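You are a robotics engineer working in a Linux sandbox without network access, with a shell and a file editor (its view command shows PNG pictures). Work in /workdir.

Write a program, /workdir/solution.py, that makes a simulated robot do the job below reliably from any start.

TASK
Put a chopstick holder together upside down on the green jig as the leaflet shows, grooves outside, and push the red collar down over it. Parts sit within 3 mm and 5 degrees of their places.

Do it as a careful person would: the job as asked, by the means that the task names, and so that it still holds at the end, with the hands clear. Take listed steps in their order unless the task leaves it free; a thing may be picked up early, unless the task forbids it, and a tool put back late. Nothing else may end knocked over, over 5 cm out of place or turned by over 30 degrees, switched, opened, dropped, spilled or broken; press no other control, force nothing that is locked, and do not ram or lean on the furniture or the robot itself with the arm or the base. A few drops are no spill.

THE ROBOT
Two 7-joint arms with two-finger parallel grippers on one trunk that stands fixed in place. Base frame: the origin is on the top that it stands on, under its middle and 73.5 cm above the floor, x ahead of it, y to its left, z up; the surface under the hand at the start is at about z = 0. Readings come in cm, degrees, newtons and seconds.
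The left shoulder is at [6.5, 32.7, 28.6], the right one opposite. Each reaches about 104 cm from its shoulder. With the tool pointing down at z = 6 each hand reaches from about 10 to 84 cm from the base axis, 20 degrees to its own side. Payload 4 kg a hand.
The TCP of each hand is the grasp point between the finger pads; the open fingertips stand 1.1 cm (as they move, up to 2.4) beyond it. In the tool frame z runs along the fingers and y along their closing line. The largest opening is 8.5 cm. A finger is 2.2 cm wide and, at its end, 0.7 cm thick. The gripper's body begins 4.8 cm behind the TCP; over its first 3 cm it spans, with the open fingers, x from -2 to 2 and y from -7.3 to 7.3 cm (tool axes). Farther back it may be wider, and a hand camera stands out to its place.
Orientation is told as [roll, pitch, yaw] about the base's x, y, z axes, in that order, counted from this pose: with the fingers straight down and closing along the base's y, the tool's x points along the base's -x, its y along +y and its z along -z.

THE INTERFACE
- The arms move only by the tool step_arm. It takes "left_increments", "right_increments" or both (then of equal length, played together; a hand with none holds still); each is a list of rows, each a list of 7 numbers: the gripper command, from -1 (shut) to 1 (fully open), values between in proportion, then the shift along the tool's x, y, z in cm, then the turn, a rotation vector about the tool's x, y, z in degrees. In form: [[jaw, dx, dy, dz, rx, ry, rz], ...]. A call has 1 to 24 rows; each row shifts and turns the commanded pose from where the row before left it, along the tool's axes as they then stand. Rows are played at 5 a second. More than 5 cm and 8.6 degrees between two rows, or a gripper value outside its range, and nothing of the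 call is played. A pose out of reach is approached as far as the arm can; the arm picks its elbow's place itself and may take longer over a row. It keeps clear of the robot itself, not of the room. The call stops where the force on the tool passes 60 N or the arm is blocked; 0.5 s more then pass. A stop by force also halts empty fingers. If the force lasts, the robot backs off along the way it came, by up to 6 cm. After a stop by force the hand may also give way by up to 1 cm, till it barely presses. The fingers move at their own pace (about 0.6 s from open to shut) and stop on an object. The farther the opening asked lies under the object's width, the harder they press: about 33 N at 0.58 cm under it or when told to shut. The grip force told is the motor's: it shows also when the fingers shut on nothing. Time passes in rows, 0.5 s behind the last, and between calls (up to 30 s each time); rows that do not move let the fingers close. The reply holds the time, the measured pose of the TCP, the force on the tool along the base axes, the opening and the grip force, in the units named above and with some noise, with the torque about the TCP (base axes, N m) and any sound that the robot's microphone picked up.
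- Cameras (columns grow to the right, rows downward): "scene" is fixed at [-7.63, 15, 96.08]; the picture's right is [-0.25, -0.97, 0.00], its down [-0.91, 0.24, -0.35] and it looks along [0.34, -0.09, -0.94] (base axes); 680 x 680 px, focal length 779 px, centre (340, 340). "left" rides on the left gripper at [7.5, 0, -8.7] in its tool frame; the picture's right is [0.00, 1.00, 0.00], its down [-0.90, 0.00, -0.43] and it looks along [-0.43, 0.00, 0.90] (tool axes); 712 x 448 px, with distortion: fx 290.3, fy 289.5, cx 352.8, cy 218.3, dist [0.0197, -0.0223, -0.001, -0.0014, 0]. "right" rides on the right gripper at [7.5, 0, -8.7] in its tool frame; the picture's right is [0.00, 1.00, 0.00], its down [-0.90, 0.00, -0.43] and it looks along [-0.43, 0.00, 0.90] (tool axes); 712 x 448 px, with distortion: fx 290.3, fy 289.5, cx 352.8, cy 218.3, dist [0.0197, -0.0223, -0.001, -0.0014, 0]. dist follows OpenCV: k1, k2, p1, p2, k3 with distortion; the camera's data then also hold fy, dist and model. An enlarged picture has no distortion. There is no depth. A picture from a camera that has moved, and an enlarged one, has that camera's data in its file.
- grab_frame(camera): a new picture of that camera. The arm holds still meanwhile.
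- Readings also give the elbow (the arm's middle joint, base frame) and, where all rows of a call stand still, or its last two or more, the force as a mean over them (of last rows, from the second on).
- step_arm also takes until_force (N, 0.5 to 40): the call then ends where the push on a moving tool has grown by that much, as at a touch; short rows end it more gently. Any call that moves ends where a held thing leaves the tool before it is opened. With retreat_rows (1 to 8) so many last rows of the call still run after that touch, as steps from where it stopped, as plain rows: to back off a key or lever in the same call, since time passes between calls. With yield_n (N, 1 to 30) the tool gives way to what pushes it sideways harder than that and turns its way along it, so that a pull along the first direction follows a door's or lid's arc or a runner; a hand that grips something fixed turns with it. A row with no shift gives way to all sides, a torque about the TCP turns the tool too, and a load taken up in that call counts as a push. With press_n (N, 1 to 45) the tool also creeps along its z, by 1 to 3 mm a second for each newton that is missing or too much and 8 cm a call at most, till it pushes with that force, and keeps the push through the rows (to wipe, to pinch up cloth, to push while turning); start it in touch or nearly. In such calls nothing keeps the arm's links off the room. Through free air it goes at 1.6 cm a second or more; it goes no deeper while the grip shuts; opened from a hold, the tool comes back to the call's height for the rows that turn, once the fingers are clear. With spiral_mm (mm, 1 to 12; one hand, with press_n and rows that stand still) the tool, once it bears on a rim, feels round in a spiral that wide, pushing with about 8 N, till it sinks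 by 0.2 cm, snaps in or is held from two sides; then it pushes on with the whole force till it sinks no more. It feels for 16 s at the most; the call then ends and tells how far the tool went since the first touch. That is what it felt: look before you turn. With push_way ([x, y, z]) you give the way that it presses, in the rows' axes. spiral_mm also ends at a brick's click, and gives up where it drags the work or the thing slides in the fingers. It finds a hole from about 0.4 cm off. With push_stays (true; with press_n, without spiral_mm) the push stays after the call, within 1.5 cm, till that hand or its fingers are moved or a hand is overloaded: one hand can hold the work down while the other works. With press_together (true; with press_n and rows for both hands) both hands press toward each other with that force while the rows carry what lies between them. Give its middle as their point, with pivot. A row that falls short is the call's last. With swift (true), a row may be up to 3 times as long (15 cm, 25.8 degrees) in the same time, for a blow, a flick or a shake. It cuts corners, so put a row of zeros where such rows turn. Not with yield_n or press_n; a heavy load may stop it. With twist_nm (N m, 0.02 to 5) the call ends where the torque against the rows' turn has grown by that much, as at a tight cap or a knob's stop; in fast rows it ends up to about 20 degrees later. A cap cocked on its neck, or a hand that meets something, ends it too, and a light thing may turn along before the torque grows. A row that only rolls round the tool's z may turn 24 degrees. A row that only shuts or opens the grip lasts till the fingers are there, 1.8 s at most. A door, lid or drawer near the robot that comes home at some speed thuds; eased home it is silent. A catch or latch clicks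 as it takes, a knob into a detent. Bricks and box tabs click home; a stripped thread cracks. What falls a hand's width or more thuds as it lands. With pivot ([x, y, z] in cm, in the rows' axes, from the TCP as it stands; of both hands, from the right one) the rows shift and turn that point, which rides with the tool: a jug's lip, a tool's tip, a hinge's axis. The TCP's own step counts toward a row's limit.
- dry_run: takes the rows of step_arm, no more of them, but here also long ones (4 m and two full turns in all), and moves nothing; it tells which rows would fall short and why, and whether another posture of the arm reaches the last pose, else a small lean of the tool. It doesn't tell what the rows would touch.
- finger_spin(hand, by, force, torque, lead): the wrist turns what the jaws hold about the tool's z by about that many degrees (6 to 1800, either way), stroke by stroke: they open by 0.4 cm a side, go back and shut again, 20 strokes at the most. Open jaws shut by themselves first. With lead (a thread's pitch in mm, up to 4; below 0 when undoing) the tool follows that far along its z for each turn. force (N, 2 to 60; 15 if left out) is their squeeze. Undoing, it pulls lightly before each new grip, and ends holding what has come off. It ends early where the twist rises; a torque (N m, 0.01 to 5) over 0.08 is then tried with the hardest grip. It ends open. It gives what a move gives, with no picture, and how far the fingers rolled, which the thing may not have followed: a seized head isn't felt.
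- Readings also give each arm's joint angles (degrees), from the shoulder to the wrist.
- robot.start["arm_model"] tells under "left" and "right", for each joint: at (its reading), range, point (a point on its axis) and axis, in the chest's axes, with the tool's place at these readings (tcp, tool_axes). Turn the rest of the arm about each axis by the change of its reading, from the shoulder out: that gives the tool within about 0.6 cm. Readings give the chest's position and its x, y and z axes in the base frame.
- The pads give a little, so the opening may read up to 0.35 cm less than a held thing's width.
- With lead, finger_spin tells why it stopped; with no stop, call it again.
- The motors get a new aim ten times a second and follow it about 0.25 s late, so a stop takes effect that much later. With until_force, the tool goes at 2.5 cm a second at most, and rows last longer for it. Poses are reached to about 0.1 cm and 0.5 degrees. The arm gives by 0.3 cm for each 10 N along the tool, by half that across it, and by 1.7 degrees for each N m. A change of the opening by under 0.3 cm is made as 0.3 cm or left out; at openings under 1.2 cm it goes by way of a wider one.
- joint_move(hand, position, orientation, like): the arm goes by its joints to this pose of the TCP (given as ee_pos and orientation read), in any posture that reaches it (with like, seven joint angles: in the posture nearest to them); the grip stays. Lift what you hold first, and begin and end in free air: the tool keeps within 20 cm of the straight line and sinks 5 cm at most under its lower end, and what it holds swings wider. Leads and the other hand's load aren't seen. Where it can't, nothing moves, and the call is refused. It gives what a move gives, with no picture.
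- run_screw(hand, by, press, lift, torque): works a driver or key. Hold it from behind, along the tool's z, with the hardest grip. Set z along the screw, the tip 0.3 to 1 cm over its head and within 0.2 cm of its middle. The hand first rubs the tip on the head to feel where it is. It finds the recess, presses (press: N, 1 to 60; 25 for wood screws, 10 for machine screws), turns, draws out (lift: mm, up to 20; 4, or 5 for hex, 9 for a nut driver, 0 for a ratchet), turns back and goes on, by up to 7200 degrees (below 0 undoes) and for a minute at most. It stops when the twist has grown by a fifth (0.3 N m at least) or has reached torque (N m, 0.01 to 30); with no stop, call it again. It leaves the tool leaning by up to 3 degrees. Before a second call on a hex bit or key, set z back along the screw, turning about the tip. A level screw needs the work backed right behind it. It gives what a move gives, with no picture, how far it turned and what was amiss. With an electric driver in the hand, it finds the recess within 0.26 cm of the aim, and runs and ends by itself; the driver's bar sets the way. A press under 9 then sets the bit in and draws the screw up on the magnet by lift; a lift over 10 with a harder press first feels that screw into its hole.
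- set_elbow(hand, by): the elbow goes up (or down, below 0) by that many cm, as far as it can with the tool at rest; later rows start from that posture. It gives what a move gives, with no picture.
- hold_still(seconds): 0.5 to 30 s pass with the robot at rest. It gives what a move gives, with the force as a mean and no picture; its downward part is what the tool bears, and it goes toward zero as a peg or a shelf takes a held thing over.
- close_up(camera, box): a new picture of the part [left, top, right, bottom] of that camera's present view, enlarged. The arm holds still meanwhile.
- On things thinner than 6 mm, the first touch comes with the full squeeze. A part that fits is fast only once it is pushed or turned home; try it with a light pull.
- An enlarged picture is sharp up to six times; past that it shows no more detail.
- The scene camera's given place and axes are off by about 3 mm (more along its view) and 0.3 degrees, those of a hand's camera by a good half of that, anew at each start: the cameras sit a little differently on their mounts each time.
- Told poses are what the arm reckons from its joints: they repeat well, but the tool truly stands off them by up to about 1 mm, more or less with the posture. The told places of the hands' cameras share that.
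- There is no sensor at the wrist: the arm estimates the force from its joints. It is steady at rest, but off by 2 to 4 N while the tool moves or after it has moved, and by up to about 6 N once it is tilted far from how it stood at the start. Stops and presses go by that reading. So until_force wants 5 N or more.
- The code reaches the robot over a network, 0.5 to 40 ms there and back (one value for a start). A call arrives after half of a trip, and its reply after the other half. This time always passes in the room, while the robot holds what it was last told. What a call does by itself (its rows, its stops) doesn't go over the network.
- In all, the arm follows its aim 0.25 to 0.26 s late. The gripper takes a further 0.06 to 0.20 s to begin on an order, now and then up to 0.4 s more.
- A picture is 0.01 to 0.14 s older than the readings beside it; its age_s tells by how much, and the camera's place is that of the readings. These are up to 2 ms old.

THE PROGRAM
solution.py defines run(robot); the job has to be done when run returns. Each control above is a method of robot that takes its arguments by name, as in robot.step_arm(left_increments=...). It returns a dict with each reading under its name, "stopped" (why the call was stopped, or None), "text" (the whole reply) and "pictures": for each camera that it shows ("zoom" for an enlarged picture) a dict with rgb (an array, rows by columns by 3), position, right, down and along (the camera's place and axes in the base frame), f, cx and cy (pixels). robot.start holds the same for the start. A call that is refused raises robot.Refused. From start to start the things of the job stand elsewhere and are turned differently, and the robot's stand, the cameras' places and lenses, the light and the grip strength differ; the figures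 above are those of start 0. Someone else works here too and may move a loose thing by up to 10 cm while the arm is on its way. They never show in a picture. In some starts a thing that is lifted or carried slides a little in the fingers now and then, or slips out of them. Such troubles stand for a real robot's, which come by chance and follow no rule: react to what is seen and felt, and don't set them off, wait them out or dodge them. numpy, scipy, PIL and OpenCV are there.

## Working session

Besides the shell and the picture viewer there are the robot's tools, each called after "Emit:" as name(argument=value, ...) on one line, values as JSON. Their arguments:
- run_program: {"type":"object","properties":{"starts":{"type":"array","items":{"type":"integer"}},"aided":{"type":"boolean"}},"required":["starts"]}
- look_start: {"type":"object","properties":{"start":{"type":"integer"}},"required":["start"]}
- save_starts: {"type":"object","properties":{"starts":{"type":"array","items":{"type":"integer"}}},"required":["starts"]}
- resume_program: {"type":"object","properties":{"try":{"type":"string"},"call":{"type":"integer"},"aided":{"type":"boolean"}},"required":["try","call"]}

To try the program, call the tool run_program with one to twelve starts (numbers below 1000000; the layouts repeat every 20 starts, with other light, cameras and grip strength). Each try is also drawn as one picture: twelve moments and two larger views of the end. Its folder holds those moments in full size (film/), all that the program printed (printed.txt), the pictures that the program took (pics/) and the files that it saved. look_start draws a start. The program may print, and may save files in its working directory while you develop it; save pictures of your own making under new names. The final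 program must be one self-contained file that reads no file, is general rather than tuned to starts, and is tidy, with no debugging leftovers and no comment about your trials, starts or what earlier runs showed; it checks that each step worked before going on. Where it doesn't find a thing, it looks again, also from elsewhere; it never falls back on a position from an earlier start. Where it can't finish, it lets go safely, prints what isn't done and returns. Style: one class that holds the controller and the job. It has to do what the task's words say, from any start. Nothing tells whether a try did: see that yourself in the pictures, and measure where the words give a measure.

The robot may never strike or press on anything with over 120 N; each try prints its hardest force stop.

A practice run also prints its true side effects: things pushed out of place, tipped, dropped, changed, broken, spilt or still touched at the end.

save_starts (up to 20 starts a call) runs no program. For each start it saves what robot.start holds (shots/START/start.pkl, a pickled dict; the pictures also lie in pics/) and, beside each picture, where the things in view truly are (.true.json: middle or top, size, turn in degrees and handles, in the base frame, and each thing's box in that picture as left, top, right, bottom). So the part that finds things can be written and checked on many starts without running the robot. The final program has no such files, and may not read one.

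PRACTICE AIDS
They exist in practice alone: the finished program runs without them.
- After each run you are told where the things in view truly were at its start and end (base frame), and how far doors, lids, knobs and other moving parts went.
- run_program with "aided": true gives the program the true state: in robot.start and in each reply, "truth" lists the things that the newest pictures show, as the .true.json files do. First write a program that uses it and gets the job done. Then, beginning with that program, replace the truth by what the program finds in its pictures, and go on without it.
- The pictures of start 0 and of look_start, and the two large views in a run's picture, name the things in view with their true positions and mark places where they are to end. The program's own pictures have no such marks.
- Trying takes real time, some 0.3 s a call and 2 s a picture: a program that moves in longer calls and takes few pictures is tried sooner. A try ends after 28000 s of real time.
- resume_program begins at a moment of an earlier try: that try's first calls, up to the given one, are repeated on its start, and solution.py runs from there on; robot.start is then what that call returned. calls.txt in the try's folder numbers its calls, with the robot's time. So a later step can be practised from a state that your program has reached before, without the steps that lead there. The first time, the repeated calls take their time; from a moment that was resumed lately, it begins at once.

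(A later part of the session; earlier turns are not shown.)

```bash
cd /workdir; cat shots/0/pics/000_scene.true.json; echo; python3 -c "
import pickle, json
s=pickle.load(open('shots/0/start.pkl','rb'))
for k,v in s.items():
    if k!='pictures': print(k, v)
    else:
        for c,p in v.items(): print(c, {a:(b if a!='rgb' else b.shape) for a,b in p.items()})
for i in range(20):
    print(i)
    for t in json.load(open(f'shots/{i}/pics/000_scene.true.json')) if isinstance(json.load(open(f'shots/{i}/pics/000_scene.true.json')),list) else json.load(open(f'shots/{i}/pics/000_scene.true.json')).items():
        print('   ',t)
"
```

```text
{"time_s": 0.0, "things": [{"name": "wide side", "centre": [34.0, 18.0, 7.1], "size": [7.0, 0.6, 11.8], "yaw": -90.0, "tilt": 0, "foot_top_z": [1.2, 13.0], "box": [201, 266, 262, 314]}, {"name": "narrow side", "centre": [34.0, 28.5, 7.1], "size": [5.8, 0.6, 11.8], "yaw": -90.0, "tilt": 0, "foot_top_z": [1.2, 13.0], "box": [117, 287, 178, 332]}, {"name": "wide side", "centre": [34.0, -16.0, 7.1], "size": [7.0, 0.6, 11.8], "yaw": -90.0, "tilt": 0, "foot_top_z": [1.2, 13.0], "box": [460, 203, 524, 255]}, {"name": "narrow side", "centre": [34.0, -26.5, 7.1], "size": [5.8, 0.6, 11.8], "yaw": -90.0, "tilt": 0, "foot_top_z": [1.2, 13.0], "box": [538, 185, 601, 237]}, {"name": "square floor", "centre": [22.0, 20.0, 1.9], "size": [4.8, 4.8, 0.5], "yaw": -70.0, "tilt": 0, "foot_top_z": [1.6, 2.1], "box": [215, 374, 267, 425]}, {"name": "red collar", "centre": [6.5, -13.1, 0.8], "size": [15.6, 9.0, 1.6], "yaw": 19.0, "tilt": 0, "foot_top_z": [0.0, 1.6], "box": [479, 397, 584, 513]}, {"name": "leaflet", "centre": [50.4, -6.7, 13.3], "size": [42.0, 19.3, 26.5], "yaw": -93.0, "tilt": 0, "foot_top_z": [0.0, 26.5], "box": [203, 0, 559, 257]}, {"name":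 "g clamp", "centre": [59.0, 48.0, 1.3], "size": [19.4, 9.9, 2.7], "yaw": -70.0, "tilt": 0, "foot_top_z": [0.0, 2.7], "handles": [[63.5, 47.0, 1.0]], "box": [0, 162, 57, 213]}]}
stopped None
text time: 0.0
left_ee_pos: [35.88, 28.64, 34.15]
left_orientation: [0.1, 0.1, 0.0]
left_force: [0.0, 0.0, 0.0]
left_moment: [0.0, 0.0, 0.0]
left_finger_gap: 8.53
left_gripper_force: 0.1
left_joint angles: [120.9, -40.7, 63.1, 102.5, 35.9, 97.2, 120.5]
left_elbow: [20.6, 55.71, 60.89]
right_ee_pos: [36.7, -8.33, 34.37]
right_orientation: [0.0, 0.0, 0.0]
right_force: [0.0, 0.0, 0.0]
right_moment: [0.0, 0.0, 0.0]
right_finger_gap: 8.53
right_gripper_force: 0.1
right_joint angles: [26.7, 12.1, -15.1, 86.5, 3.2, 81.8, 138.0]
right_elbow: [14.0, -29.6, 69.79]
chest position: [-0.0, 0.0, 28.59]
chest axes: [[1.0, -0.0002, 0.0], [0.0002, 1.0, 0.0], [0.0, 0.0, 1.0]]
time 0.0
left_ee_pos [35.88, 28.64, 34.15]
left_orientation [0.1, 0.1, 0.0]
left_force [0.0, 0.0, 0.0]
left_moment [0.0, 0.0, 0.0]
left_finger_gap 8.53
left_gripper_force 0.1
left_joint angles [120.9, -40.7, 63.1, 102.5, 35.9, 97.2, 120.5]
left_elbow [20.6, 55.71, 60.89]
right_ee_pos [36.7, -8.33, 34.37]
right_orientation [0.0, 0.0, 0.0]
right_force [0.0, 0.0, 0.0]
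right_moment [0.0, 0.0, 0.0]
right_finger_gap 8.53
right_gripper_force 0.1
right_joint angles [26.7, 12.1, -15.1, 86.5, 3.2, 81.8, 138.0]
right_elbow [14.0, -29.6, 69.79]
chest position [-0.0, 0.0, 28.59]
chest axes [[1.0, -0.0002, 0.0], [0.0002, 1.0, 0.0], [0.0, 0.0, 1.0]]
scene {'position': array([-7.63, 15.  , 96.08]), 'right': array([-0.2511, -0.968 ,  0.    ]), 'down': array([-0.9071,  0.2353, -0.349 ]), 'along': array([ 0.3379, -0.0876, -0.9371]), 'f': 778.8, 'cx': 340.0, 'cy': 340.0, 'age_s': 0.031, 'rgb': (680, 680, 3)}
right {'position': array([29.12, -8.3 , 43.09]), 'right': array([ 2.e-04,  1.e+00, -6.e-04]), 'down': array([9.021e-01, 2.000e-04, 4.317e-01]), 'along': array([ 4.317e-01, -6.000e-04, -9.021e-01]), 'f': 290.3, 'cx': 352.8, 'cy': 218.3, 'fy': 289.5, 'dist': array([ 0.0197, -0.0223, -0.001 , -0.0014,  0.    ]), 'model': 'radial', 'age_s': 0.049, 'rgb': (448, 712, 3)}
left {'position': array([28.4 , 28.72, 42.96]), 'right': array([9.0e-04, 1.0e+00, 1.6e-03]), 'down': array([ 0.9026, -0.0016,  0.4305]), 'along': array([ 0.4305,  0.0011, -0.9026]), 'f': 290.3, 'cx': 352.8, 'cy': 218.3, 'fy': 289.5, 'dist': array([ 0.0197, -0.0223, -0.001 , -0.0014,  0.    ]), 'model': 'radial', 'age_s': 0.03, 'rgb': (448, 712, 3)}
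arm_model {'left': {'at': [120.86, -40.7, 63.1, 102.52, 35.88, 97.22, 120.49], 'range': [[-175.0, 175.0], [-126.0, 126.0], [-175.0, 175.0], [2.0, 145.0], [-175.0, 175.0], [-117.0, 117.0], [-175.0, 175.0]], 'point': [[6.0, 33.0, -12.83], [6.46, 32.72, 0.0], [14.05, 44.17, 15.95], [20.62, 55.73, 32.27], [30.63, 37.68, 35.22], [35.95, 28.61, 36.53], [35.91, 28.63, 19.79]], 'axis': [[0.0, 0.0, -1.0], [0.8584, -0.513, 0.0], [0.3345, 0.5598, 0.7581], [0.7352, 0.3482, -0.5816], [0.503, -0.8554, 0.1238], [0.862, 0.5069, -0.0001], [-0.001, 0.0016, -1.0]], 'slides': [False, False, False, False, False, False, False], 'tcp': [35.9, 28.65, 5.58], 'tool_axes': [[-1.0, 0.0005, 0.001], [0.0005, 1.0, 0.0016], [-0.001, 0.0016, -1.0]]}, 'right': {'at': [26.73, 12.1, -15.1, 86.5, 3.21, 81.8, 138.05], 'range': [[-175.0, 175.0], [-126.0, 126.0], [-175.0, 175.0], [2.0, 145.0], [-175.0, 175.0], [-117.0, 117.0], [-175.0, 175.0]], 'point': [[6.0, -33.0, -12.83], [6.24, -33.48, 0.0], [10.47, -32.07, 20.57], [13.98, -29.6, 41.18], [28.9, -15.33, 38.25], [36.69, -8.31, 36.74], [36.69, -8.3, 20.0]], 'axis': [[0.0, 0.0, 1.0], [-0.4498, 0.8931, 0.0], [-0.1872, -0.0943, -0.9778], [-0.6618, 0.7477, 0.0546], [-0.736, -0.6619, 0.1423], [-0.6688, 0.7435, -0.0008], [-0.0007, 0.0004, 1.0]], 'slides': [False, False, False, False, False, False, False], 'tcp': [36.7, -8.31, 5.79], 'tool_axes': [[-1.0, -0.0003, -0.0007], [-0.0003, 1.0, -0.0004], [0.0007, -0.0004, -1.0]]}}
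0
    ('time_s', 0.0)
    ('things', [{'name': 'wide side', 'centre': [34.0, 18.0, 7.1], 'size': [7.0, 0.6, 11.8], 'yaw': -90.0, 'tilt': 0, 'foot_top_z': [1.2, 13.0], 'box': [201, 266, 262, 314]}, {'name': 'narrow side', 'centre': [34.0, 28.5, 7.1], 'size': [5.8, 0.6, 11.8], 'yaw': -90.0, 'tilt': 0, 'foot_top_z': [1.2, 13.0], 'box': [117, 287, 178, 332]}, {'name': 'wide side', 'centre': [34.0, -16.0, 7.1], 'size': [7.0, 0.6, 11.8], 'yaw': -90.0, 'tilt': 0, 'foot_top_z': [1.2, 13.0], 'box': [460, 203, 524, 255]}, {'name': 'narrow side', 'centre': [34.0, -26.5, 7.1], 'size': [5.8, 0.6, 11.8], 'yaw': -90.0, 'tilt': 0, 'foot_top_z': [1.2, 13.0], 'box': [538, 185, 601, 237]}, {'name': 'square floor', 'centre': [22.0, 20.0, 1.9], 'size': [4.8, 4.8, 0.5], 'yaw': -70.0, 'tilt': 0, 'foot_top_z': [1.6, 2.1], 'box': [215, 374, 267, 425]}, {'name': 'red collar', 'centre': [6.5, -13.1, 0.8], 'size': [15.6, 9.0, 1.6], 'yaw': 19.0, 'tilt': 0, 'foot_top_z': [0.0, 1.6], 'box': [479, 397, 584, 513]}, {'name': 'leaflet', 'centre': [50.4, -6.7, 13.3], 'size': [42.0, 19.3, 26.5], 'yaw': -93.0, 'tilt': 0, 'foot_top_z': [0.0, 26.5], 'box': [203, 0, 559, 257]}, {'name': 'g clamp', 'centre': [59.0, 48.0, 1.3], 'size': [19.4, 9.9, 2.7], 'yaw': -70.0, 'tilt': 0, 'foot_top_z': [0.0, 2.7], 'handles': [[63.5, 47.0, 1.0]], 'box': [0, 162, 57, 213]}])
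1
    ('time_s', 0.0)
    ('things', [{'name': 'wide side', 'centre': [39.0, 13.0, 7.1], 'size': [7.0, 0.6, 11.8], 'yaw': -90.0, 'tilt': 0, 'foot_top_z': [1.2, 13.0], 'box': [217, 301, 269, 344]}, {'name': 'narrow side', 'centre': [39.0, 23.5, 7.1], 'size': [5.8, 0.6, 11.8], 'yaw': -90.0, 'tilt': 0, 'foot_top_z': [1.2, 13.0], 'box': [146, 333, 200, 371]}, {'name': 'wide side', 'centre': [39.0, -21.0, 7.1], 'size': [7.0, 0.6, 11.8], 'yaw': -90.0, 'tilt': 0, 'foot_top_z': [1.2, 13.0], 'box': [430, 209, 483, 260]}, {'name': 'narrow side', 'centre': [39.0, -31.5, 7.1], 'size': [5.8, 0.6, 11.8], 'yaw': -90.0, 'tilt': 0, 'foot_top_z': [1.2, 13.0], 'box': [494, 184, 544, 233]}, {'name': 'square floor', 'centre': [27.0, 15.0, 1.9], 'size': [4.8, 4.8, 0.5], 'yaw': -70.0, 'tilt': 0, 'foot_top_z': [1.6, 2.1], 'box': [243, 392, 289, 437]}, {'name': 'red collar', 'centre': [16.6, -14.1, 0.8], 'size': [15.6, 9.0, 1.6], 'yaw': -38.0, 'tilt': 0, 'foot_top_z': [0.0, 1.6], 'box': [440, 348, 514, 454]}, {'name': 'leaflet', 'centre': [59.0, -11.7, 13.3], 'size': [42.0, 19.3, 26.5], 'yaw': -86.0, 'tilt': 0, 'foot_top_z': [0.0, 26.5], 'box': [178, 8, 484, 279]}, {'name': 'g clamp', 'centre': [64.0, 43.0, 1.3], 'size': [19.4, 9.9, 2.7], 'yaw': -70.0, 'tilt': 0, 'foot_top_z': [0.0, 2.7], 'handles': [[68.4, 42.0, 1.0]], 'box': [0, 224, 65, 304]}])
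2
    ('time_s', 0.0)
    ('things', [{'name': 'wide side', 'centre': [34.0, 38.0, 7.1], 'size': [7.0, 0.6, 11.8], 'yaw': -90.0, 'tilt': 0, 'foot_top_z': [1.2, 13.0], 'box': [217, 408, 238, 527]}, {'name': 'narrow side', 'centre': [34.0, 48.5, 7.1], 'size': [5.8, 0.6, 11.8], 'yaw': -90.0, 'tilt': 0, 'foot_top_z': [1.2, 13.0], 'box': [191, 448, 216, 584]}, {'name': 'wide side', 'centre': [34.0, 4.0, 7.1], 'size': [7.0, 0.6, 11.8], 'yaw': -90.0, 'tilt': 0, 'foot_top_z': [1.2, 13.0], 'box': [269, 336, 279, 376]}, {'name': 'narrow side', 'centre': [34.0, -6.5, 7.1], 'size': [5.8, 0.6, 11.8], 'yaw': -90.0, 'tilt': 0, 'foot_top_z': [1.2, 13.0], 'box': [279, 323, 287, 376]}, {'name': 'square floor', 'centre': [22.0, 40.0, 1.9], 'size': [4.8, 4.8, 0.5], 'yaw': -70.0, 'tilt': 0, 'foot_top_z': [1.6, 2.1], 'box': [311, 510, 367, 542]}, {'name': 'red collar', 'centre': [12.5, -0.8, 0.8], 'size': [15.6, 9.0, 1.6], 'yaw': 103.0, 'tilt': 0, 'foot_top_z': [0.0, 1.6], 'box': [375, 387, 443, 428]}, {'name': 'leaflet', 'centre': [56.8, 27.9, 13.3], 'size': [42.0, 19.3, 26.5], 'yaw': -95.0, 'tilt': 0, 'foot_top_z': [0.0, 26.5], 'box': [0, 254, 198, 588]}, {'name': 'glue bottle', 'centre': [60.0, -23.0, 8.8], 'size': [6.6, 4.2, 17.5], 'yaw': -105.0, 'tilt': 0, 'foot_top_z': [0.0, 17.5], 'box': [149, 283, 180, 372]}, {'name': 'g clamp', 'centre': [59.0, 68.0, 1.3], 'size': [19.4, 9.9, 2.7], 'yaw': -70.0, 'tilt': 0, 'foot_top_z': [0.0, 2.7], 'handles': [[63.5, 67.0, 1.0]]}])
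3
    ('time_s', 0.0)
    ('things', [{'name': 'wide side', 'centre': [34.0, 18.0, 7.1], 'size': [7.0, 0.6, 11.8], 'yaw': -90.0, 'tilt': 0, 'foot_top_z': [1.2, 13.0], 'box': [184, 273, 247, 319]}, {'name': 'narrow side', 'centre': [34.0, 28.5, 7.1], 'size': [5.8, 0.6, 11.8], 'yaw': -90.0, 'tilt': 0, 'foot_top_z': [1.2, 13.0], 'box': [99, 292, 163, 335]}, {'name': 'wide side', 'centre': [34.0, -16.0, 7.1], 'size': [7.0, 0.6, 11.8], 'yaw': -90.0, 'tilt': 0, 'foot_top_z': [1.2, 13.0], 'box': [449, 215, 512, 265]}, {'name': 'narrow side', 'centre': [34.0, -26.5, 7.1], 'size': [5.8, 0.6, 11.8], 'yaw': -90.0, 'tilt': 0, 'foot_top_z': [1.2, 13.0], 'box': [529, 198, 590, 248]}, {'name': 'square floor', 'centre': [22.0, 20.0, 1.9], 'size': [4.8, 4.8, 0.5], 'yaw': -70.0, 'tilt': 0, 'foot_top_z': [1.6, 2.1], 'box': [197, 380, 249, 432]}, {'name': 'red collar', 'centre': [18.8, -16.9, 0.8], 'size': [15.6, 9.0, 1.6], 'yaw': -16.0, 'tilt': 0, 'foot_top_z': [0.0, 1.6], 'box': [476, 310, 550, 430]}, {'name': 'leaflet', 'centre': [52.9, -10.3, 13.3], 'size': [42.0, 19.3, 26.5], 'yaw': -89.0, 'tilt': 0, 'foot_top_z': [0.0, 26.5], 'box': [216, 0, 570, 248]}])
4
    ('time_s', 0.0)
    ('things', [{'name': 'wide side', 'centre': [39.0, 28.0, 7.1], 'size': [7.0, 0.6, 11.8], 'yaw': -90.0, 'tilt': 0, 'foot_top_z': [1.2, 13.0], 'box': [188, 422, 230, 563]}, {'name': 'narrow side', 'centre': [39.0, 38.5, 7.1], 'size': [5.8, 0.6, 11.8], 'yaw': -90.0, 'tilt': 0, 'foot_top_z': [1.2, 13.0], 'box': [125, 474, 174, 633]}, {'name': 'wide side', 'centre': [39.0, -6.0, 7.1], 'size': [7.0, 0.6, 11.8], 'yaw': -90.0, 'tilt': 0, 'foot_top_z': [1.2, 13.0], 'box': [317, 323, 337, 382]}, {'name': 'narrow side', 'centre': [39.0, -16.5, 7.1], 'size': [5.8, 0.6, 11.8], 'yaw': -90.0, 'tilt': 0, 'foot_top_z': [1.2,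 13.0], 'box': [342, 305, 357, 387]}, {'name': 'square floor', 'centre': [27.0, 30.0, 1.9], 'size': [4.8, 4.8, 0.5], 'yaw': -70.0, 'tilt': 0, 'foot_top_z': [1.6, 2.1], 'box': [307, 567, 368, 606]}, {'name': 'red collar', 'centre': [25.0, -20.8, 0.8], 'size': [15.6, 9.0, 1.6], 'yaw': -81.0, 'tilt': 0, 'foot_top_z': [0.0, 1.6], 'box': [423, 371, 492, 422]}, {'name': 'leaflet', 'centre': [61.3, 12.8, 13.3], 'size': [42.0, 19.3, 26.5], 'yaw': -87.0, 'tilt': 0, 'foot_top_z': [0.0, 26.5], 'box': [0, 207, 233, 581]}])
5
    ('time_s', 0.0)
    ('things', [{'name': 'wide side', 'centre': [34.0, 18.0, 7.1], 'size': [7.0, 0.6, 11.8], 'yaw': -90.0, 'tilt': 0, 'foot_top_z': [1.2, 13.0], 'box': [313, 436, 329, 595]}, {'name': 'narrow side', 'centre': [34.0, 28.5, 7.1], 'size': [5.8, 0.6, 11.8], 'yaw': -90.0, 'tilt': 0, 'foot_top_z': [1.2, 13.0], 'box': [297, 509, 315, 680]}, {'name': 'wide side', 'centre': [34.0, -16.0, 7.1], 'size': [7.0, 0.6, 11.8], 'yaw': -90.0, 'tilt': 0, 'foot_top_z': [1.2, 13.0], 'box': [345, 301, 354, 410]}, {'name': 'narrow side', 'centre': [34.0, -26.5, 7.1], 'size': [5.8, 0.6, 11.8], 'yaw': -90.0, 'tilt': 0, 'foot_top_z': [1.2, 13.0], 'box': [352, 276, 359, 372]}, {'name': 'square floor', 'centre': [22.0, 20.0, 1.9], 'size': [4.8, 4.8, 0.5], 'yaw': -70.0, 'tilt': 0, 'foot_top_z': [1.6, 2.1], 'box': [424, 562, 498, 611]}, {'name': 'red collar', 'centre': [6.3, -17.4, 0.8], 'size': [15.6, 9.0, 1.6], 'yaw': 107.0, 'tilt': 0, 'foot_top_z': [0.0, 1.6], 'box': [522, 371, 610, 439]}, {'name': 'leaflet', 'centre': [55.1, 4.7, 13.3], 'size': [42.0, 19.3, 26.5], 'yaw': -105.0, 'tilt': 0, 'foot_top_z': [0.0, 26.5], 'box': [0, 193, 295, 645]}])
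6
    ('time_s', 0.0)
    ('things', [{'name': 'wide side', 'centre': [39.0, 23.0, 7.1], 'size': [7.0, 0.6, 11.8], 'yaw': -90.0, 'tilt': 0, 'foot_top_z': [1.2, 13.0], 'box': [155, 407, 207, 534]}, {'name': 'narrow side', 'centre': [39.0, 33.5, 7.1], 'size': [5.8, 0.6, 11.8], 'yaw': -90.0, 'tilt': 0, 'foot_top_z': [1.2, 13.0], 'box': [73, 453, 132, 592]}, {'name': 'wide side', 'centre': [39.0, -11.0, 7.1], 'size': [7.0, 0.6, 11.8], 'yaw': -90.0, 'tilt': 0, 'foot_top_z': [1.2, 13.0], 'box': [332, 316, 359, 400]}, {'name': 'narrow side', 'centre': [39.0, -21.5, 7.1], 'size': [5.8, 0.6, 11.8], 'yaw': -90.0, 'tilt': 0, 'foot_top_z': [1.2, 13.0], 'box': [369, 298, 390, 378]}, {'name': 'square floor', 'centre': [27.0, 25.0, 1.9], 'size': [4.8, 4.8, 0.5], 'yaw': -70.0, 'tilt': 0, 'foot_top_z': [1.6, 2.1], 'box': [250, 552, 314, 591]}, {'name': 'red collar', 'centre': [24.9, -25.3, 0.8], 'size': [15.6, 9.0, 1.6], 'yaw': 176.0, 'tilt': 0, 'foot_top_z': [0.0, 1.6]}, {'name': 'leaflet', 'centre': [57.5, 3.4, 13.3], 'size': [42.0, 19.3, 26.5], 'yaw': -84.0, 'tilt': 0, 'foot_top_z': [0.0, 26.5], 'box': [0, 192, 295, 525]}])
7
    ('time_s', 0.0)
    ('things', [{'name': 'wide side', 'centre': [39.0, 18.0, 7.1], 'size': [7.0, 0.6, 11.8], 'yaw': -90.0, 'tilt': 0, 'foot_top_z': [1.2, 13.0], 'box': [158, 264, 224, 307]}, {'name': 'narrow side', 'centre': [39.0, 28.5, 7.1], 'size': [5.8, 0.6, 11.8], 'yaw': -90.0, 'tilt': 0, 'foot_top_z': [1.2, 13.0], 'box': [75, 283, 141, 322]}, {'name': 'wide side', 'centre': [39.0, -16.0, 7.1], 'size': [7.0, 0.6, 11.8], 'yaw': -90.0, 'tilt': 0, 'foot_top_z': [1.2, 13.0], 'box': [421, 208, 481, 255]}, {'name': 'narrow side', 'centre': [39.0, -26.5, 7.1], 'size': [5.8, 0.6, 11.8], 'yaw': -90.0, 'tilt': 0, 'foot_top_z': [1.2, 13.0], 'box': [499, 192, 559, 239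]}, {'name': 'square floor', 'centre': [27.0, 20.0, 1.9], 'size': [4.8, 4.8, 0.5], 'yaw': -70.0, 'tilt': 0, 'foot_top_z': [1.6, 2.1], 'box': [174, 367, 224, 417]}, {'name': 'red collar', 'centre': [19.2, -16.7, 0.8], 'size': [15.6, 9.0, 1.6], 'yaw': 73.0, 'tilt': 0, 'foot_top_z': [0.0, 1.6], 'box': [428, 354, 551, 429]}, {'name': 'leaflet', 'centre': [60.5, 3.7, 13.3], 'size': [42.0, 19.3, 26.5], 'yaw': -79.0, 'tilt': 0, 'foot_top_z': [0.0, 26.5], 'box': [60, 0, 432, 261]}])
8
    ('time_s', 0.0)
    ('things', [{'name': 'wide side', 'centre': [39.0, 23.0, 7.1], 'size': [7.0, 0.6, 11.8], 'yaw': -90.0, 'tilt': 0, 'foot_top_z': [1.2, 13.0], 'box': [272, 389, 295, 456]}, {'name': 'narrow side', 'centre': [39.0, 33.5, 7.1], 'size': [5.8, 0.6, 11.8], 'yaw': -90.0, 'tilt': 0, 'foot_top_z': [1.2, 13.0], 'box': [239, 409, 261, 479]}, {'name': 'wide side', 'centre': [39.0, -11.0, 7.1], 'size': [7.0, 0.6, 11.8], 'yaw': -90.0, 'tilt': 0, 'foot_top_z': [1.2, 13.0], 'box': [362, 339, 378, 391]}, {'name': 'narrow side', 'centre': [39.0, -21.5, 7.1], 'size': [5.8, 0.6, 11.8], 'yaw': -90.0, 'tilt': 0, 'foot_top_z': [1.2, 13.0], 'box': [385, 327, 398, 379]}, {'name': 'square floor', 'centre': [27.0, 25.0, 1.9], 'size': [4.8, 4.8, 0.5], 'yaw': -70.0, 'tilt': 0, 'foot_top_z': [1.6, 2.1], 'box': [324, 466, 356, 482]}, {'name': 'red collar', 'centre': [24.0, -27.1, 0.8], 'size': [15.6, 9.0, 1.6], 'yaw': 46.0, 'tilt': 0, 'foot_top_z': [0.0, 1.6], 'box': [485, 380, 502, 398]}, {'name': 'g clamp', 'centre': [64.0, 53.0, 1.3], 'size': [19.4, 9.9, 2.7], 'yaw': -70.0, 'tilt': 0, 'foot_top_z': [0.0, 2.7], 'handles': [[68.5, 52.0, 1.0]], 'box': [13, 468, 88, 529]}, {'name': 'leaflet', 'centre': [55.3, 11.8, 13.3], 'size': [42.0, 19.3, 26.5], 'yaw': -93.0, 'tilt': 0, 'foot_top_z': [0.0, 26.5], 'box':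 [126, 267, 331, 478]}])
9
    ('time_s', 0.0)
    ('things', [{'name': 'wide side', 'centre': [39.0, 23.0, 7.1], 'size': [7.0, 0.6, 11.8], 'yaw': -90.0, 'tilt': 0, 'foot_top_z': [1.2, 13.0], 'box': [260, 391, 283, 460]}, {'name': 'narrow side', 'centre': [39.0, 33.5, 7.1], 'size': [5.8, 0.6, 11.8], 'yaw': -90.0, 'tilt': 0, 'foot_top_z': [1.2, 13.0], 'box': [228, 409, 250, 481]}, {'name': 'wide side', 'centre': [39.0, -11.0, 7.1], 'size': [7.0, 0.6, 11.8], 'yaw': -90.0, 'tilt': 0, 'foot_top_z': [1.2, 13.0], 'box': [348, 348, 364, 399]}, {'name': 'narrow side', 'centre': [39.0, -21.5, 7.1], 'size': [5.8, 0.6, 11.8], 'yaw': -90.0, 'tilt': 0, 'foot_top_z': [1.2, 13.0], 'box': [370, 338, 383, 391]}, {'name': 'square floor', 'centre': [27.0, 25.0, 1.9], 'size': [4.8, 4.8, 0.5], 'yaw': -70.0, 'tilt': 0, 'foot_top_z': [1.6, 2.1], 'box': [316, 468, 349, 483]}, {'name': 'red collar', 'centre': [15.8, -2.0, 0.8], 'size': [15.6, 9.0, 1.6], 'yaw': -63.0, 'tilt': 0, 'foot_top_z': [0.0, 1.6], 'box': [478, 435, 484, 453]}, {'name': 'leaflet', 'centre': [59.5, 16.8, 13.3], 'size': [42.0, 19.3, 26.5], 'yaw': -94.0, 'tilt': 0, 'foot_top_z': [0.0, 26.5], 'box': [64, 279, 297, 490]}])
10
    ('time_s', 0.0)
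    ('things', [{'name': 'wide side', 'centre': [39.0, 33.0, 7.1], 'size': [7.0, 0.6, 11.8], 'yaw': -90.0, 'tilt': 0, 'foot_top_z': [1.2, 13.0], 'box': [229, 309, 269, 391]}, {'name': 'narrow side', 'centre': [39.0, 43.5, 7.1], 'size': [5.8, 0.6, 11.8], 'yaw': -90.0, 'tilt': 0, 'foot_top_z': [1.2, 13.0], 'box': [179, 297, 211, 373]}, {'name': 'wide side', 'centre': [39.0, -1.0, 7.1], 'size': [7.0, 0.6, 11.8], 'yaw': -90.0, 'tilt': 0, 'foot_top_z': [1.2, 13.0], 'box': [446, 364, 505, 465]}, {'name': 'narrow side', 'centre': [39.0, -11.5, 7.1], 'size': [5.8, 0.6, 11.8], 'yaw': -90.0, 'tilt': 0, 'foot_top_z': [1.2, 13.0], 'box': [539, 387, 599, 494]}, {'name': 'square floor', 'centre': [27.0, 35.0, 1.9], 'size': [4.8, 4.8, 0.5], 'yaw': -70.0, 'tilt': 0, 'foot_top_z': [1.6, 2.1], 'box': [163, 408, 195, 430]}, {'name': 'red collar', 'centre': [21.4, -7.8, 0.8], 'size': [15.6, 9.0, 1.6], 'yaw': 118.0, 'tilt': 0, 'foot_top_z': [0.0, 1.6], 'box': [349, 531, 531, 615]}, {'name': 'leaflet', 'centre': [56.8, 25.8, 13.3], 'size': [42.0, 19.3, 26.5], 'yaw': -94.0, 'tilt': 0, 'foot_top_z': [0.0, 26.5], 'box': [229, 181, 538, 441]}])
11
    ('time_s', 0.0)
    ('things', [{'name': 'wide side', 'centre': [39.0, 13.0, 7.1], 'size': [7.0, 0.6, 11.8], 'yaw': -90.0, 'tilt': 0, 'foot_top_z': [1.2, 13.0], 'box': [234, 365, 258, 437]}, {'name': 'narrow side', 'centre': [39.0, 23.5, 7.1], 'size': [5.8, 0.6, 11.8], 'yaw': -90.0, 'tilt': 0, 'foot_top_z': [1.2, 13.0], 'box': [200, 390, 224, 465]}, {'name': 'wide side', 'centre': [39.0, -21.0, 7.1], 'size': [7.0, 0.6, 11.8], 'yaw': -90.0, 'tilt': 0, 'foot_top_z': [1.2, 13.0], 'box': [326, 303, 343, 356]}, {'name': 'narrow side', 'centre': [39.0, -31.5, 7.1], 'size': [5.8, 0.6, 11.8], 'yaw': -90.0, 'tilt': 0, 'foot_top_z': [1.2, 13.0]}, {'name': 'square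 floor', 'centre': [27.0, 15.0, 1.9], 'size': [4.8, 4.8, 0.5], 'yaw': -70.0, 'tilt': 0, 'foot_top_z': [1.6, 2.1], 'box': [291, 445, 324, 463]}, {'name': 'red collar', 'centre': [12.1, -18.0, 0.8], 'size': [15.6, 9.0, 1.6], 'yaw': -126.0, 'tilt': 0, 'foot_top_z': [0.0, 1.6], 'box': [437, 379, 500, 415]}, {'name': 'leaflet', 'centre': [59.1, -5.8, 13.3], 'size': [42.0, 19.3, 26.5], 'yaw': -87.0, 'tilt': 0, 'foot_top_z': [0.0, 26.5], 'box': [95, 218, 295, 437]}])
12
    ('time_s', 0.0)
    ('things', [{'name': 'wide side', 'centre': [39.0, 23.0, 7.1], 'size': [7.0, 0.6, 11.8], 'yaw': -90.0, 'tilt': 0, 'foot_top_z': [1.2, 13.0], 'box': [162, 243, 225, 282]}, {'name': 'narrow side', 'centre': [39.0, 33.5, 7.1], 'size': [5.8, 0.6, 11.8], 'yaw': -90.0, 'tilt': 0, 'foot_top_z': [1.2, 13.0], 'box': [83, 262, 146, 297]}, {'name': 'wide side', 'centre': [39.0, -11.0, 7.1], 'size': [7.0, 0.6, 11.8], 'yaw': -90.0, 'tilt': 0, 'foot_top_z': [1.2, 13.0], 'box': [413, 186, 470, 229]}, {'name': 'narrow side', 'centre': [39.0, -21.5, 7.1], 'size': [5.8, 0.6, 11.8], 'yaw': -90.0, 'tilt': 0, 'foot_top_z': [1.2, 13.0], 'box': [489, 169, 545, 212]}, {'name': 'square floor', 'centre': [27.0, 25.0, 1.9], 'size': [4.8, 4.8, 0.5], 'yaw': -70.0, 'tilt': 0, 'foot_top_z': [1.6, 2.1], 'box': [179, 339, 227, 387]}, {'name': 'red collar', 'centre': [21.8, -27.4, 0.8], 'size': [15.6, 9.0, 1.6], 'yaw': -24.0, 'tilt': 0, 'foot_top_z': [0.0, 1.6], 'box': [544, 261, 619, 373]}, {'name': 'leaflet', 'centre': [55.4, 1.2, 13.3], 'size': [42.0, 19.3, 26.5], 'yaw': -86.0, 'tilt': 0, 'foot_top_z': [0.0, 26.5], 'box': [133, 0, 483, 243]}])
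13
    ('time_s', 0.0)
    ('things', [{'name': 'wide side', 'centre': [34.0, 23.0, 7.1], 'size': [7.0, 0.6, 11.8], 'yaw': -90.0, 'tilt': 0, 'foot_top_z': [1.2, 13.0], 'box': [249, 391, 276, 474]}, {'name': 'narrow side', 'centre': [34.0, 33.5, 7.1], 'size': [5.8, 0.6, 11.8], 'yaw': -90.0, 'tilt': 0, 'foot_top_z': [1.2, 13.0], 'box': [211, 424, 238, 509]}, {'name': 'wide side', 'centre': [34.0, -11.0, 7.1], 'size': [7.0, 0.6, 11.8], 'yaw': -90.0, 'tilt': 0, 'foot_top_z': [1.2, 13.0], 'box': [348, 315, 366, 372]}, {'name': 'narrow side', 'centre': [34.0, -21.5, 7.1], 'size': [5.8, 0.6, 11.8], 'yaw': -90.0, 'tilt': 0, 'foot_top_z': [1.2, 13.0], 'box': [372, 297, 387, 359]}, {'name': 'square floor', 'centre': [22.0, 25.0, 1.9], 'size': [4.8, 4.8, 0.5], 'yaw': -70.0, 'tilt': 0, 'foot_top_z': [1.6, 2.1], 'box': [313, 483, 350, 505]}, {'name': 'red collar', 'centre': [21.6, -11.4, 0.8], 'size': [15.6, 9.0, 1.6], 'yaw': -163.0, 'tilt': 0, 'foot_top_z': [0.0, 1.6], 'box': [378, 387, 469, 412]}, {'name': 'leaflet', 'centre': [55.0, -0.6, 13.3], 'size': [42.0, 19.3, 26.5], 'yaw': -94.0, 'tilt': 0, 'foot_top_z': [0.0, 26.5], 'box': [101, 213, 330, 455]}])
14
    ('time_s', 0.0)
    ('things', [{'name': 'wide side', 'centre': [29.0, 23.0, 7.1], 'size': [7.0, 0.6, 11.8], 'yaw': -90.0, 'tilt': 0, 'foot_top_z': [1.2, 13.0], 'box': [242, 410, 264, 518]}, {'name': 'narrow side', 'centre': [29.0, 33.5, 7.1], 'size': [5.8, 0.6, 11.8], 'yaw': -90.0, 'tilt': 0, 'foot_top_z': [1.2, 13.0], 'box': [213, 454, 238, 575]}, {'name': 'wide side', 'centre': [29.0, -11.0, 7.1], 'size': [7.0, 0.6, 11.8], 'yaw': -90.0, 'tilt': 0, 'foot_top_z': [1.2, 13.0], 'box': [302, 330, 313, 374]}, {'name': 'narrow side', 'centre': [29.0, -21.5, 7.1], 'size': [5.8, 0.6, 11.8], 'yaw': -90.0, 'tilt': 0, 'foot_top_z':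 [1.2, 13.0], 'box': [314, 314, 322, 374]}, {'name': 'square floor', 'centre': [17.0, 25.0, 1.9], 'size': [4.8, 4.8, 0.5], 'yaw': -70.0, 'tilt': 0, 'foot_top_z': [1.6, 2.1], 'box': [327, 507, 377, 538]}, {'name': 'red collar', 'centre': [17.9, -13.6, 0.8], 'size': [15.6, 9.0, 1.6], 'yaw': 75.0, 'tilt': 0, 'foot_top_z': [0.0, 1.6], 'box': [340, 380, 406, 423]}, {'name': 'leaflet', 'centre': [53.5, 17.1, 13.3], 'size': [42.0, 19.3, 26.5], 'yaw': -95.0, 'tilt': 0, 'foot_top_z': [0.0, 26.5], 'box': [0, 257, 220, 592]}, {'name': 'g clamp', 'centre': [54.0, 53.0, 1.3], 'size': [19.4, 9.9, 2.7], 'yaw': -70.0, 'tilt': 0, 'foot_top_z': [0.0, 2.7], 'handles': [[58.5, 52.0, 1.0]]}])
15
    ('time_s', 0.0)
    ('things', [{'name': 'wide side', 'centre': [39.0, 23.0, 7.1], 'size': [7.0, 0.6, 11.8], 'yaw': -90.0, 'tilt': 0, 'foot_top_z': [1.2, 13.0], 'box': [282, 422, 312, 563]}, {'name': 'narrow side', 'centre': [39.0, 33.5, 7.1], 'size': [5.8, 0.6, 11.8], 'yaw': -90.0, 'tilt': 0, 'foot_top_z': [1.2, 13.0], 'box': [240, 489, 274, 641]}, {'name': 'wide side', 'centre': [39.0, -11.0, 7.1], 'size': [7.0, 0.6, 11.8], 'yaw': -90.0, 'tilt': 0, 'foot_top_z': [1.2, 13.0], 'box': [373, 288, 390, 362]}, {'name': 'narrow side', 'centre': [39.0, -21.5, 7.1], 'size': [5.8, 0.6, 11.8], 'yaw': -90.0, 'tilt': 0, 'foot_top_z': [1.2, 13.0], 'box': [392, 262, 406, 353]}, {'name': 'square floor', 'centre': [27.0, 25.0, 1.9], 'size': [4.8, 4.8, 0.5], 'yaw': -70.0, 'tilt': 0, 'foot_top_z': [1.6, 2.1], 'box': [392, 557, 455, 600]}, {'name': 'red collar', 'centre': [27.8, -13.4, 0.8], 'size': [15.6, 9.0, 1.6], 'yaw': 111.0, 'tilt': 0, 'foot_top_z': [0.0, 1.6], 'box': [431, 356, 518, 426]}, {'name': 'g clamp', 'centre': [64.0, 53.0, 1.3], 'size': [19.4, 9.9, 2.7], 'yaw': -70.0, 'tilt': 0, 'foot_top_z': [0.0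, 2.7], 'handles': [[68.5, 52.0, 1.0]]}, {'name': 'leaflet', 'centre': [56.4, 10.0, 13.3], 'size': [42.0, 19.3, 26.5], 'yaw': -98.0, 'tilt': 0, 'foot_top_z': [0.0, 26.5], 'box': [0, 175, 340, 601]}])
16
    ('time_s', 0.0)
    ('things', [{'name': 'wide side', 'centre': [39.0, 23.0, 7.1], 'size': [7.0, 0.6, 11.8], 'yaw': -90.0, 'tilt': 0, 'foot_top_z': [1.2, 13.0], 'box': [272, 244, 313, 302]}, {'name': 'narrow side', 'centre': [39.0, 33.5, 7.1], 'size': [5.8, 0.6, 11.8], 'yaw': -90.0, 'tilt': 0, 'foot_top_z': [1.2, 13.0], 'box': [218, 211, 257, 267]}, {'name': 'wide side', 'centre': [39.0, -11.0, 7.1], 'size': [7.0, 0.6, 11.8], 'yaw': -90.0, 'tilt': 0, 'foot_top_z': [1.2, 13.0], 'box': [462, 368, 517, 421]}, {'name': 'narrow side', 'centre': [39.0, -21.5, 7.1], 'size': [5.8, 0.6, 11.8], 'yaw': -90.0, 'tilt': 0, 'foot_top_z': [1.2, 13.0], 'box': [528, 414, 586, 459]}, {'name': 'square floor', 'centre': [27.0, 25.0, 1.9], 'size': [4.8, 4.8, 0.5], 'yaw': -70.0, 'tilt': 0, 'foot_top_z': [1.6, 2.1], 'box': [216, 325, 256, 360]}, {'name': 'red collar', 'centre': [22.3, -17.8, 0.8], 'size': [15.6, 9.0, 1.6], 'yaw': -30.0, 'tilt': 0, 'foot_top_z': [0.0, 1.6], 'box': [407, 489, 516, 581]}, {'name': 'leaflet', 'centre': [58.9, 3.1, 13.3], 'size': [42.0, 19.3, 26.5], 'yaw': -81.0, 'tilt': 0, 'foot_top_z': [0.0, 26.5], 'box': [324, 84, 624, 370]}])
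17
    ('time_s', 0.0)
    ('things', [{'name': 'wide side', 'centre': [39.0, 13.0, 7.1], 'size': [7.0, 0.6, 11.8], 'yaw': -90.0, 'tilt': 0, 'foot_top_z': [1.2, 13.0], 'box': [147, 412, 197, 540]}, {'name': 'narrow side', 'centre': [39.0, 23.5, 7.1], 'size': [5.8, 0.6, 11.8], 'yaw': -90.0, 'tilt': 0, 'foot_top_z': [1.2, 13.0], 'box': [69, 453, 125, 597]}, {'name': 'wide side', 'centre': [39.0, -21.0, 7.1], 'size': [7.0, 0.6, 11.8], 'yaw': -90.0, 'tilt': 0, 'foot_top_z': [1.2, 13.0], 'box': [310, 334, 335, 411]}, {'name': 'narrow side', 'centre': [39.0, -31.5, 7.1], 'size': [5.8, 0.6, 11.8], 'yaw': -90.0, 'tilt': 0, 'foot_top_z': [1.2, 13.0], 'box': [343, 319, 361, 396]}, {'name': 'square floor', 'centre': [27.0, 15.0, 1.9], 'size': [4.8, 4.8, 0.5], 'yaw': -70.0, 'tilt': 0, 'foot_top_z': [1.6, 2.1], 'box': [249, 554, 311, 589]}, {'name': 'red collar', 'centre': [15.1, -13.4, 0.8], 'size': [15.6, 9.0, 1.6], 'yaw': -116.0, 'tilt': 0, 'foot_top_z': [0.0, 1.6]}, {'name': 'leaflet', 'centre': [56.2, -0.5, 13.3], 'size': [42.0, 19.3, 26.5], 'yaw': -84.0, 'tilt': 0, 'foot_top_z': [0.0, 26.5], 'box': [0, 225, 261, 571]}])
18
    ('time_s', 0.0)
    ('things', [{'name': 'wide side', 'centre': [39.0, 33.0, 7.1], 'size': [7.0, 0.6, 11.8], 'yaw': -90.0, 'tilt': 0, 'foot_top_z': [1.2, 13.0], 'box': [204, 405, 237, 519]}, {'name': 'narrow side', 'centre': [39.0, 43.5, 7.1], 'size': [5.8, 0.6, 11.8], 'yaw': -90.0, 'tilt': 0, 'foot_top_z': [1.2, 13.0], 'box': [153, 440, 191, 567]}, {'name': 'wide side', 'centre': [39.0, -1.0, 7.1], 'size': [7.0, 0.6, 11.8], 'yaw': -90.0, 'tilt': 0, 'foot_top_z': [1.2, 13.0], 'box': [307, 342, 323, 382]}, {'name': 'narrow side', 'centre': [39.0, -11.5, 7.1], 'size': [5.8, 0.6, 11.8], 'yaw': -90.0, 'tilt': 0, 'foot_top_z': [1.2, 13.0], 'box': [328, 330, 340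, 395]}, {'name': 'square floor', 'centre': [27.0, 35.0, 1.9], 'size': [4.8, 4.8, 0.5], 'yaw': -70.0, 'tilt': 0, 'foot_top_z': [1.6, 2.1], 'box': [299, 522, 349, 550]}, {'name': 'red collar', 'centre': [14.0, -5.5, 0.8], 'size': [15.6, 9.0, 1.6], 'yaw': 113.0, 'tilt': 0, 'foot_top_z': [0.0, 1.6], 'box': [446, 408, 498, 453]}, {'name': 'leaflet', 'centre': [60.7, 21.9, 13.3], 'size': [42.0, 19.3, 26.5], 'yaw': -100.0, 'tilt': 0, 'foot_top_z': [0.0, 26.5], 'box': [0, 252, 254, 559]}])
19
    ('time_s', 0.0)
    ('things', [{'name': 'wide side', 'centre': [34.0, 23.0, 7.1], 'size': [7.0, 0.6, 11.8], 'yaw': -90.0, 'tilt': 0, 'foot_top_z': [1.2, 13.0], 'box': [270, 403, 297, 494]}, {'name': 'narrow side', 'centre': [34.0, 33.5, 7.1], 'size': [5.8, 0.6, 11.8], 'yaw': -90.0, 'tilt': 0, 'foot_top_z': [1.2, 13.0], 'box': [230, 437, 258, 532]}, {'name': 'wide side', 'centre': [34.0, -11.0, 7.1], 'size': [7.0, 0.6, 11.8], 'yaw': -90.0, 'tilt': 0, 'foot_top_z': [1.2, 13.0], 'box': [370, 326, 388, 384]}, {'name': 'narrow side', 'centre': [34.0, -21.5, 7.1], 'size': [5.8, 0.6, 11.8], 'yaw': -90.0, 'tilt': 0, 'foot_top_z': [1.2, 13.0], 'box': [394, 308, 408, 374]}, {'name': 'square floor', 'centre': [22.0, 25.0, 1.9], 'size': [4.8, 4.8, 0.5], 'yaw': -70.0, 'tilt': 0, 'foot_top_z': [1.6, 2.1], 'box': [342, 503, 382, 527]}, {'name': 'red collar', 'centre': [20.2, -21.8, 0.8], 'size': [15.6, 9.0, 1.6], 'yaw': 121.0, 'tilt': 0, 'foot_top_z': [0.0, 1.6]}, {'name': 'leaflet', 'centre': [52.3, 7.9, 13.3], 'size': [42.0, 19.3, 26.5], 'yaw': -100.0, 'tilt': 0, 'foot_top_z': [0.0, 26.5], 'box': [73, 233, 342, 507]}, {'name': 'g clamp', 'centre': [59.0, 53.0, 1.3], 'size': [19.4, 9.9, 2.7], 'yaw': -70.0, 'tilt': 0, 'foot_top_z': [0.0, 2.7], 'handles': [[63.5, 52.0, 1.0]], 'box': [0, 520, 25, 565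]}])
```

```bash
cd /workdir; mkdir -p v; python3 -c "
from PIL import Image
for k in range(0,20,6):
    W=Image.new('RGB',(680*3,680*2))
    for j,i in enumerate(range(k,min(k+6,20))):
        W.paste(Image.open(f'shots/{i}/pics/000_scene.png'),(680*(j%3),680*(j//3)))
    W.save(f'v/m{k}.png')
"
```

```text
(no output)
```

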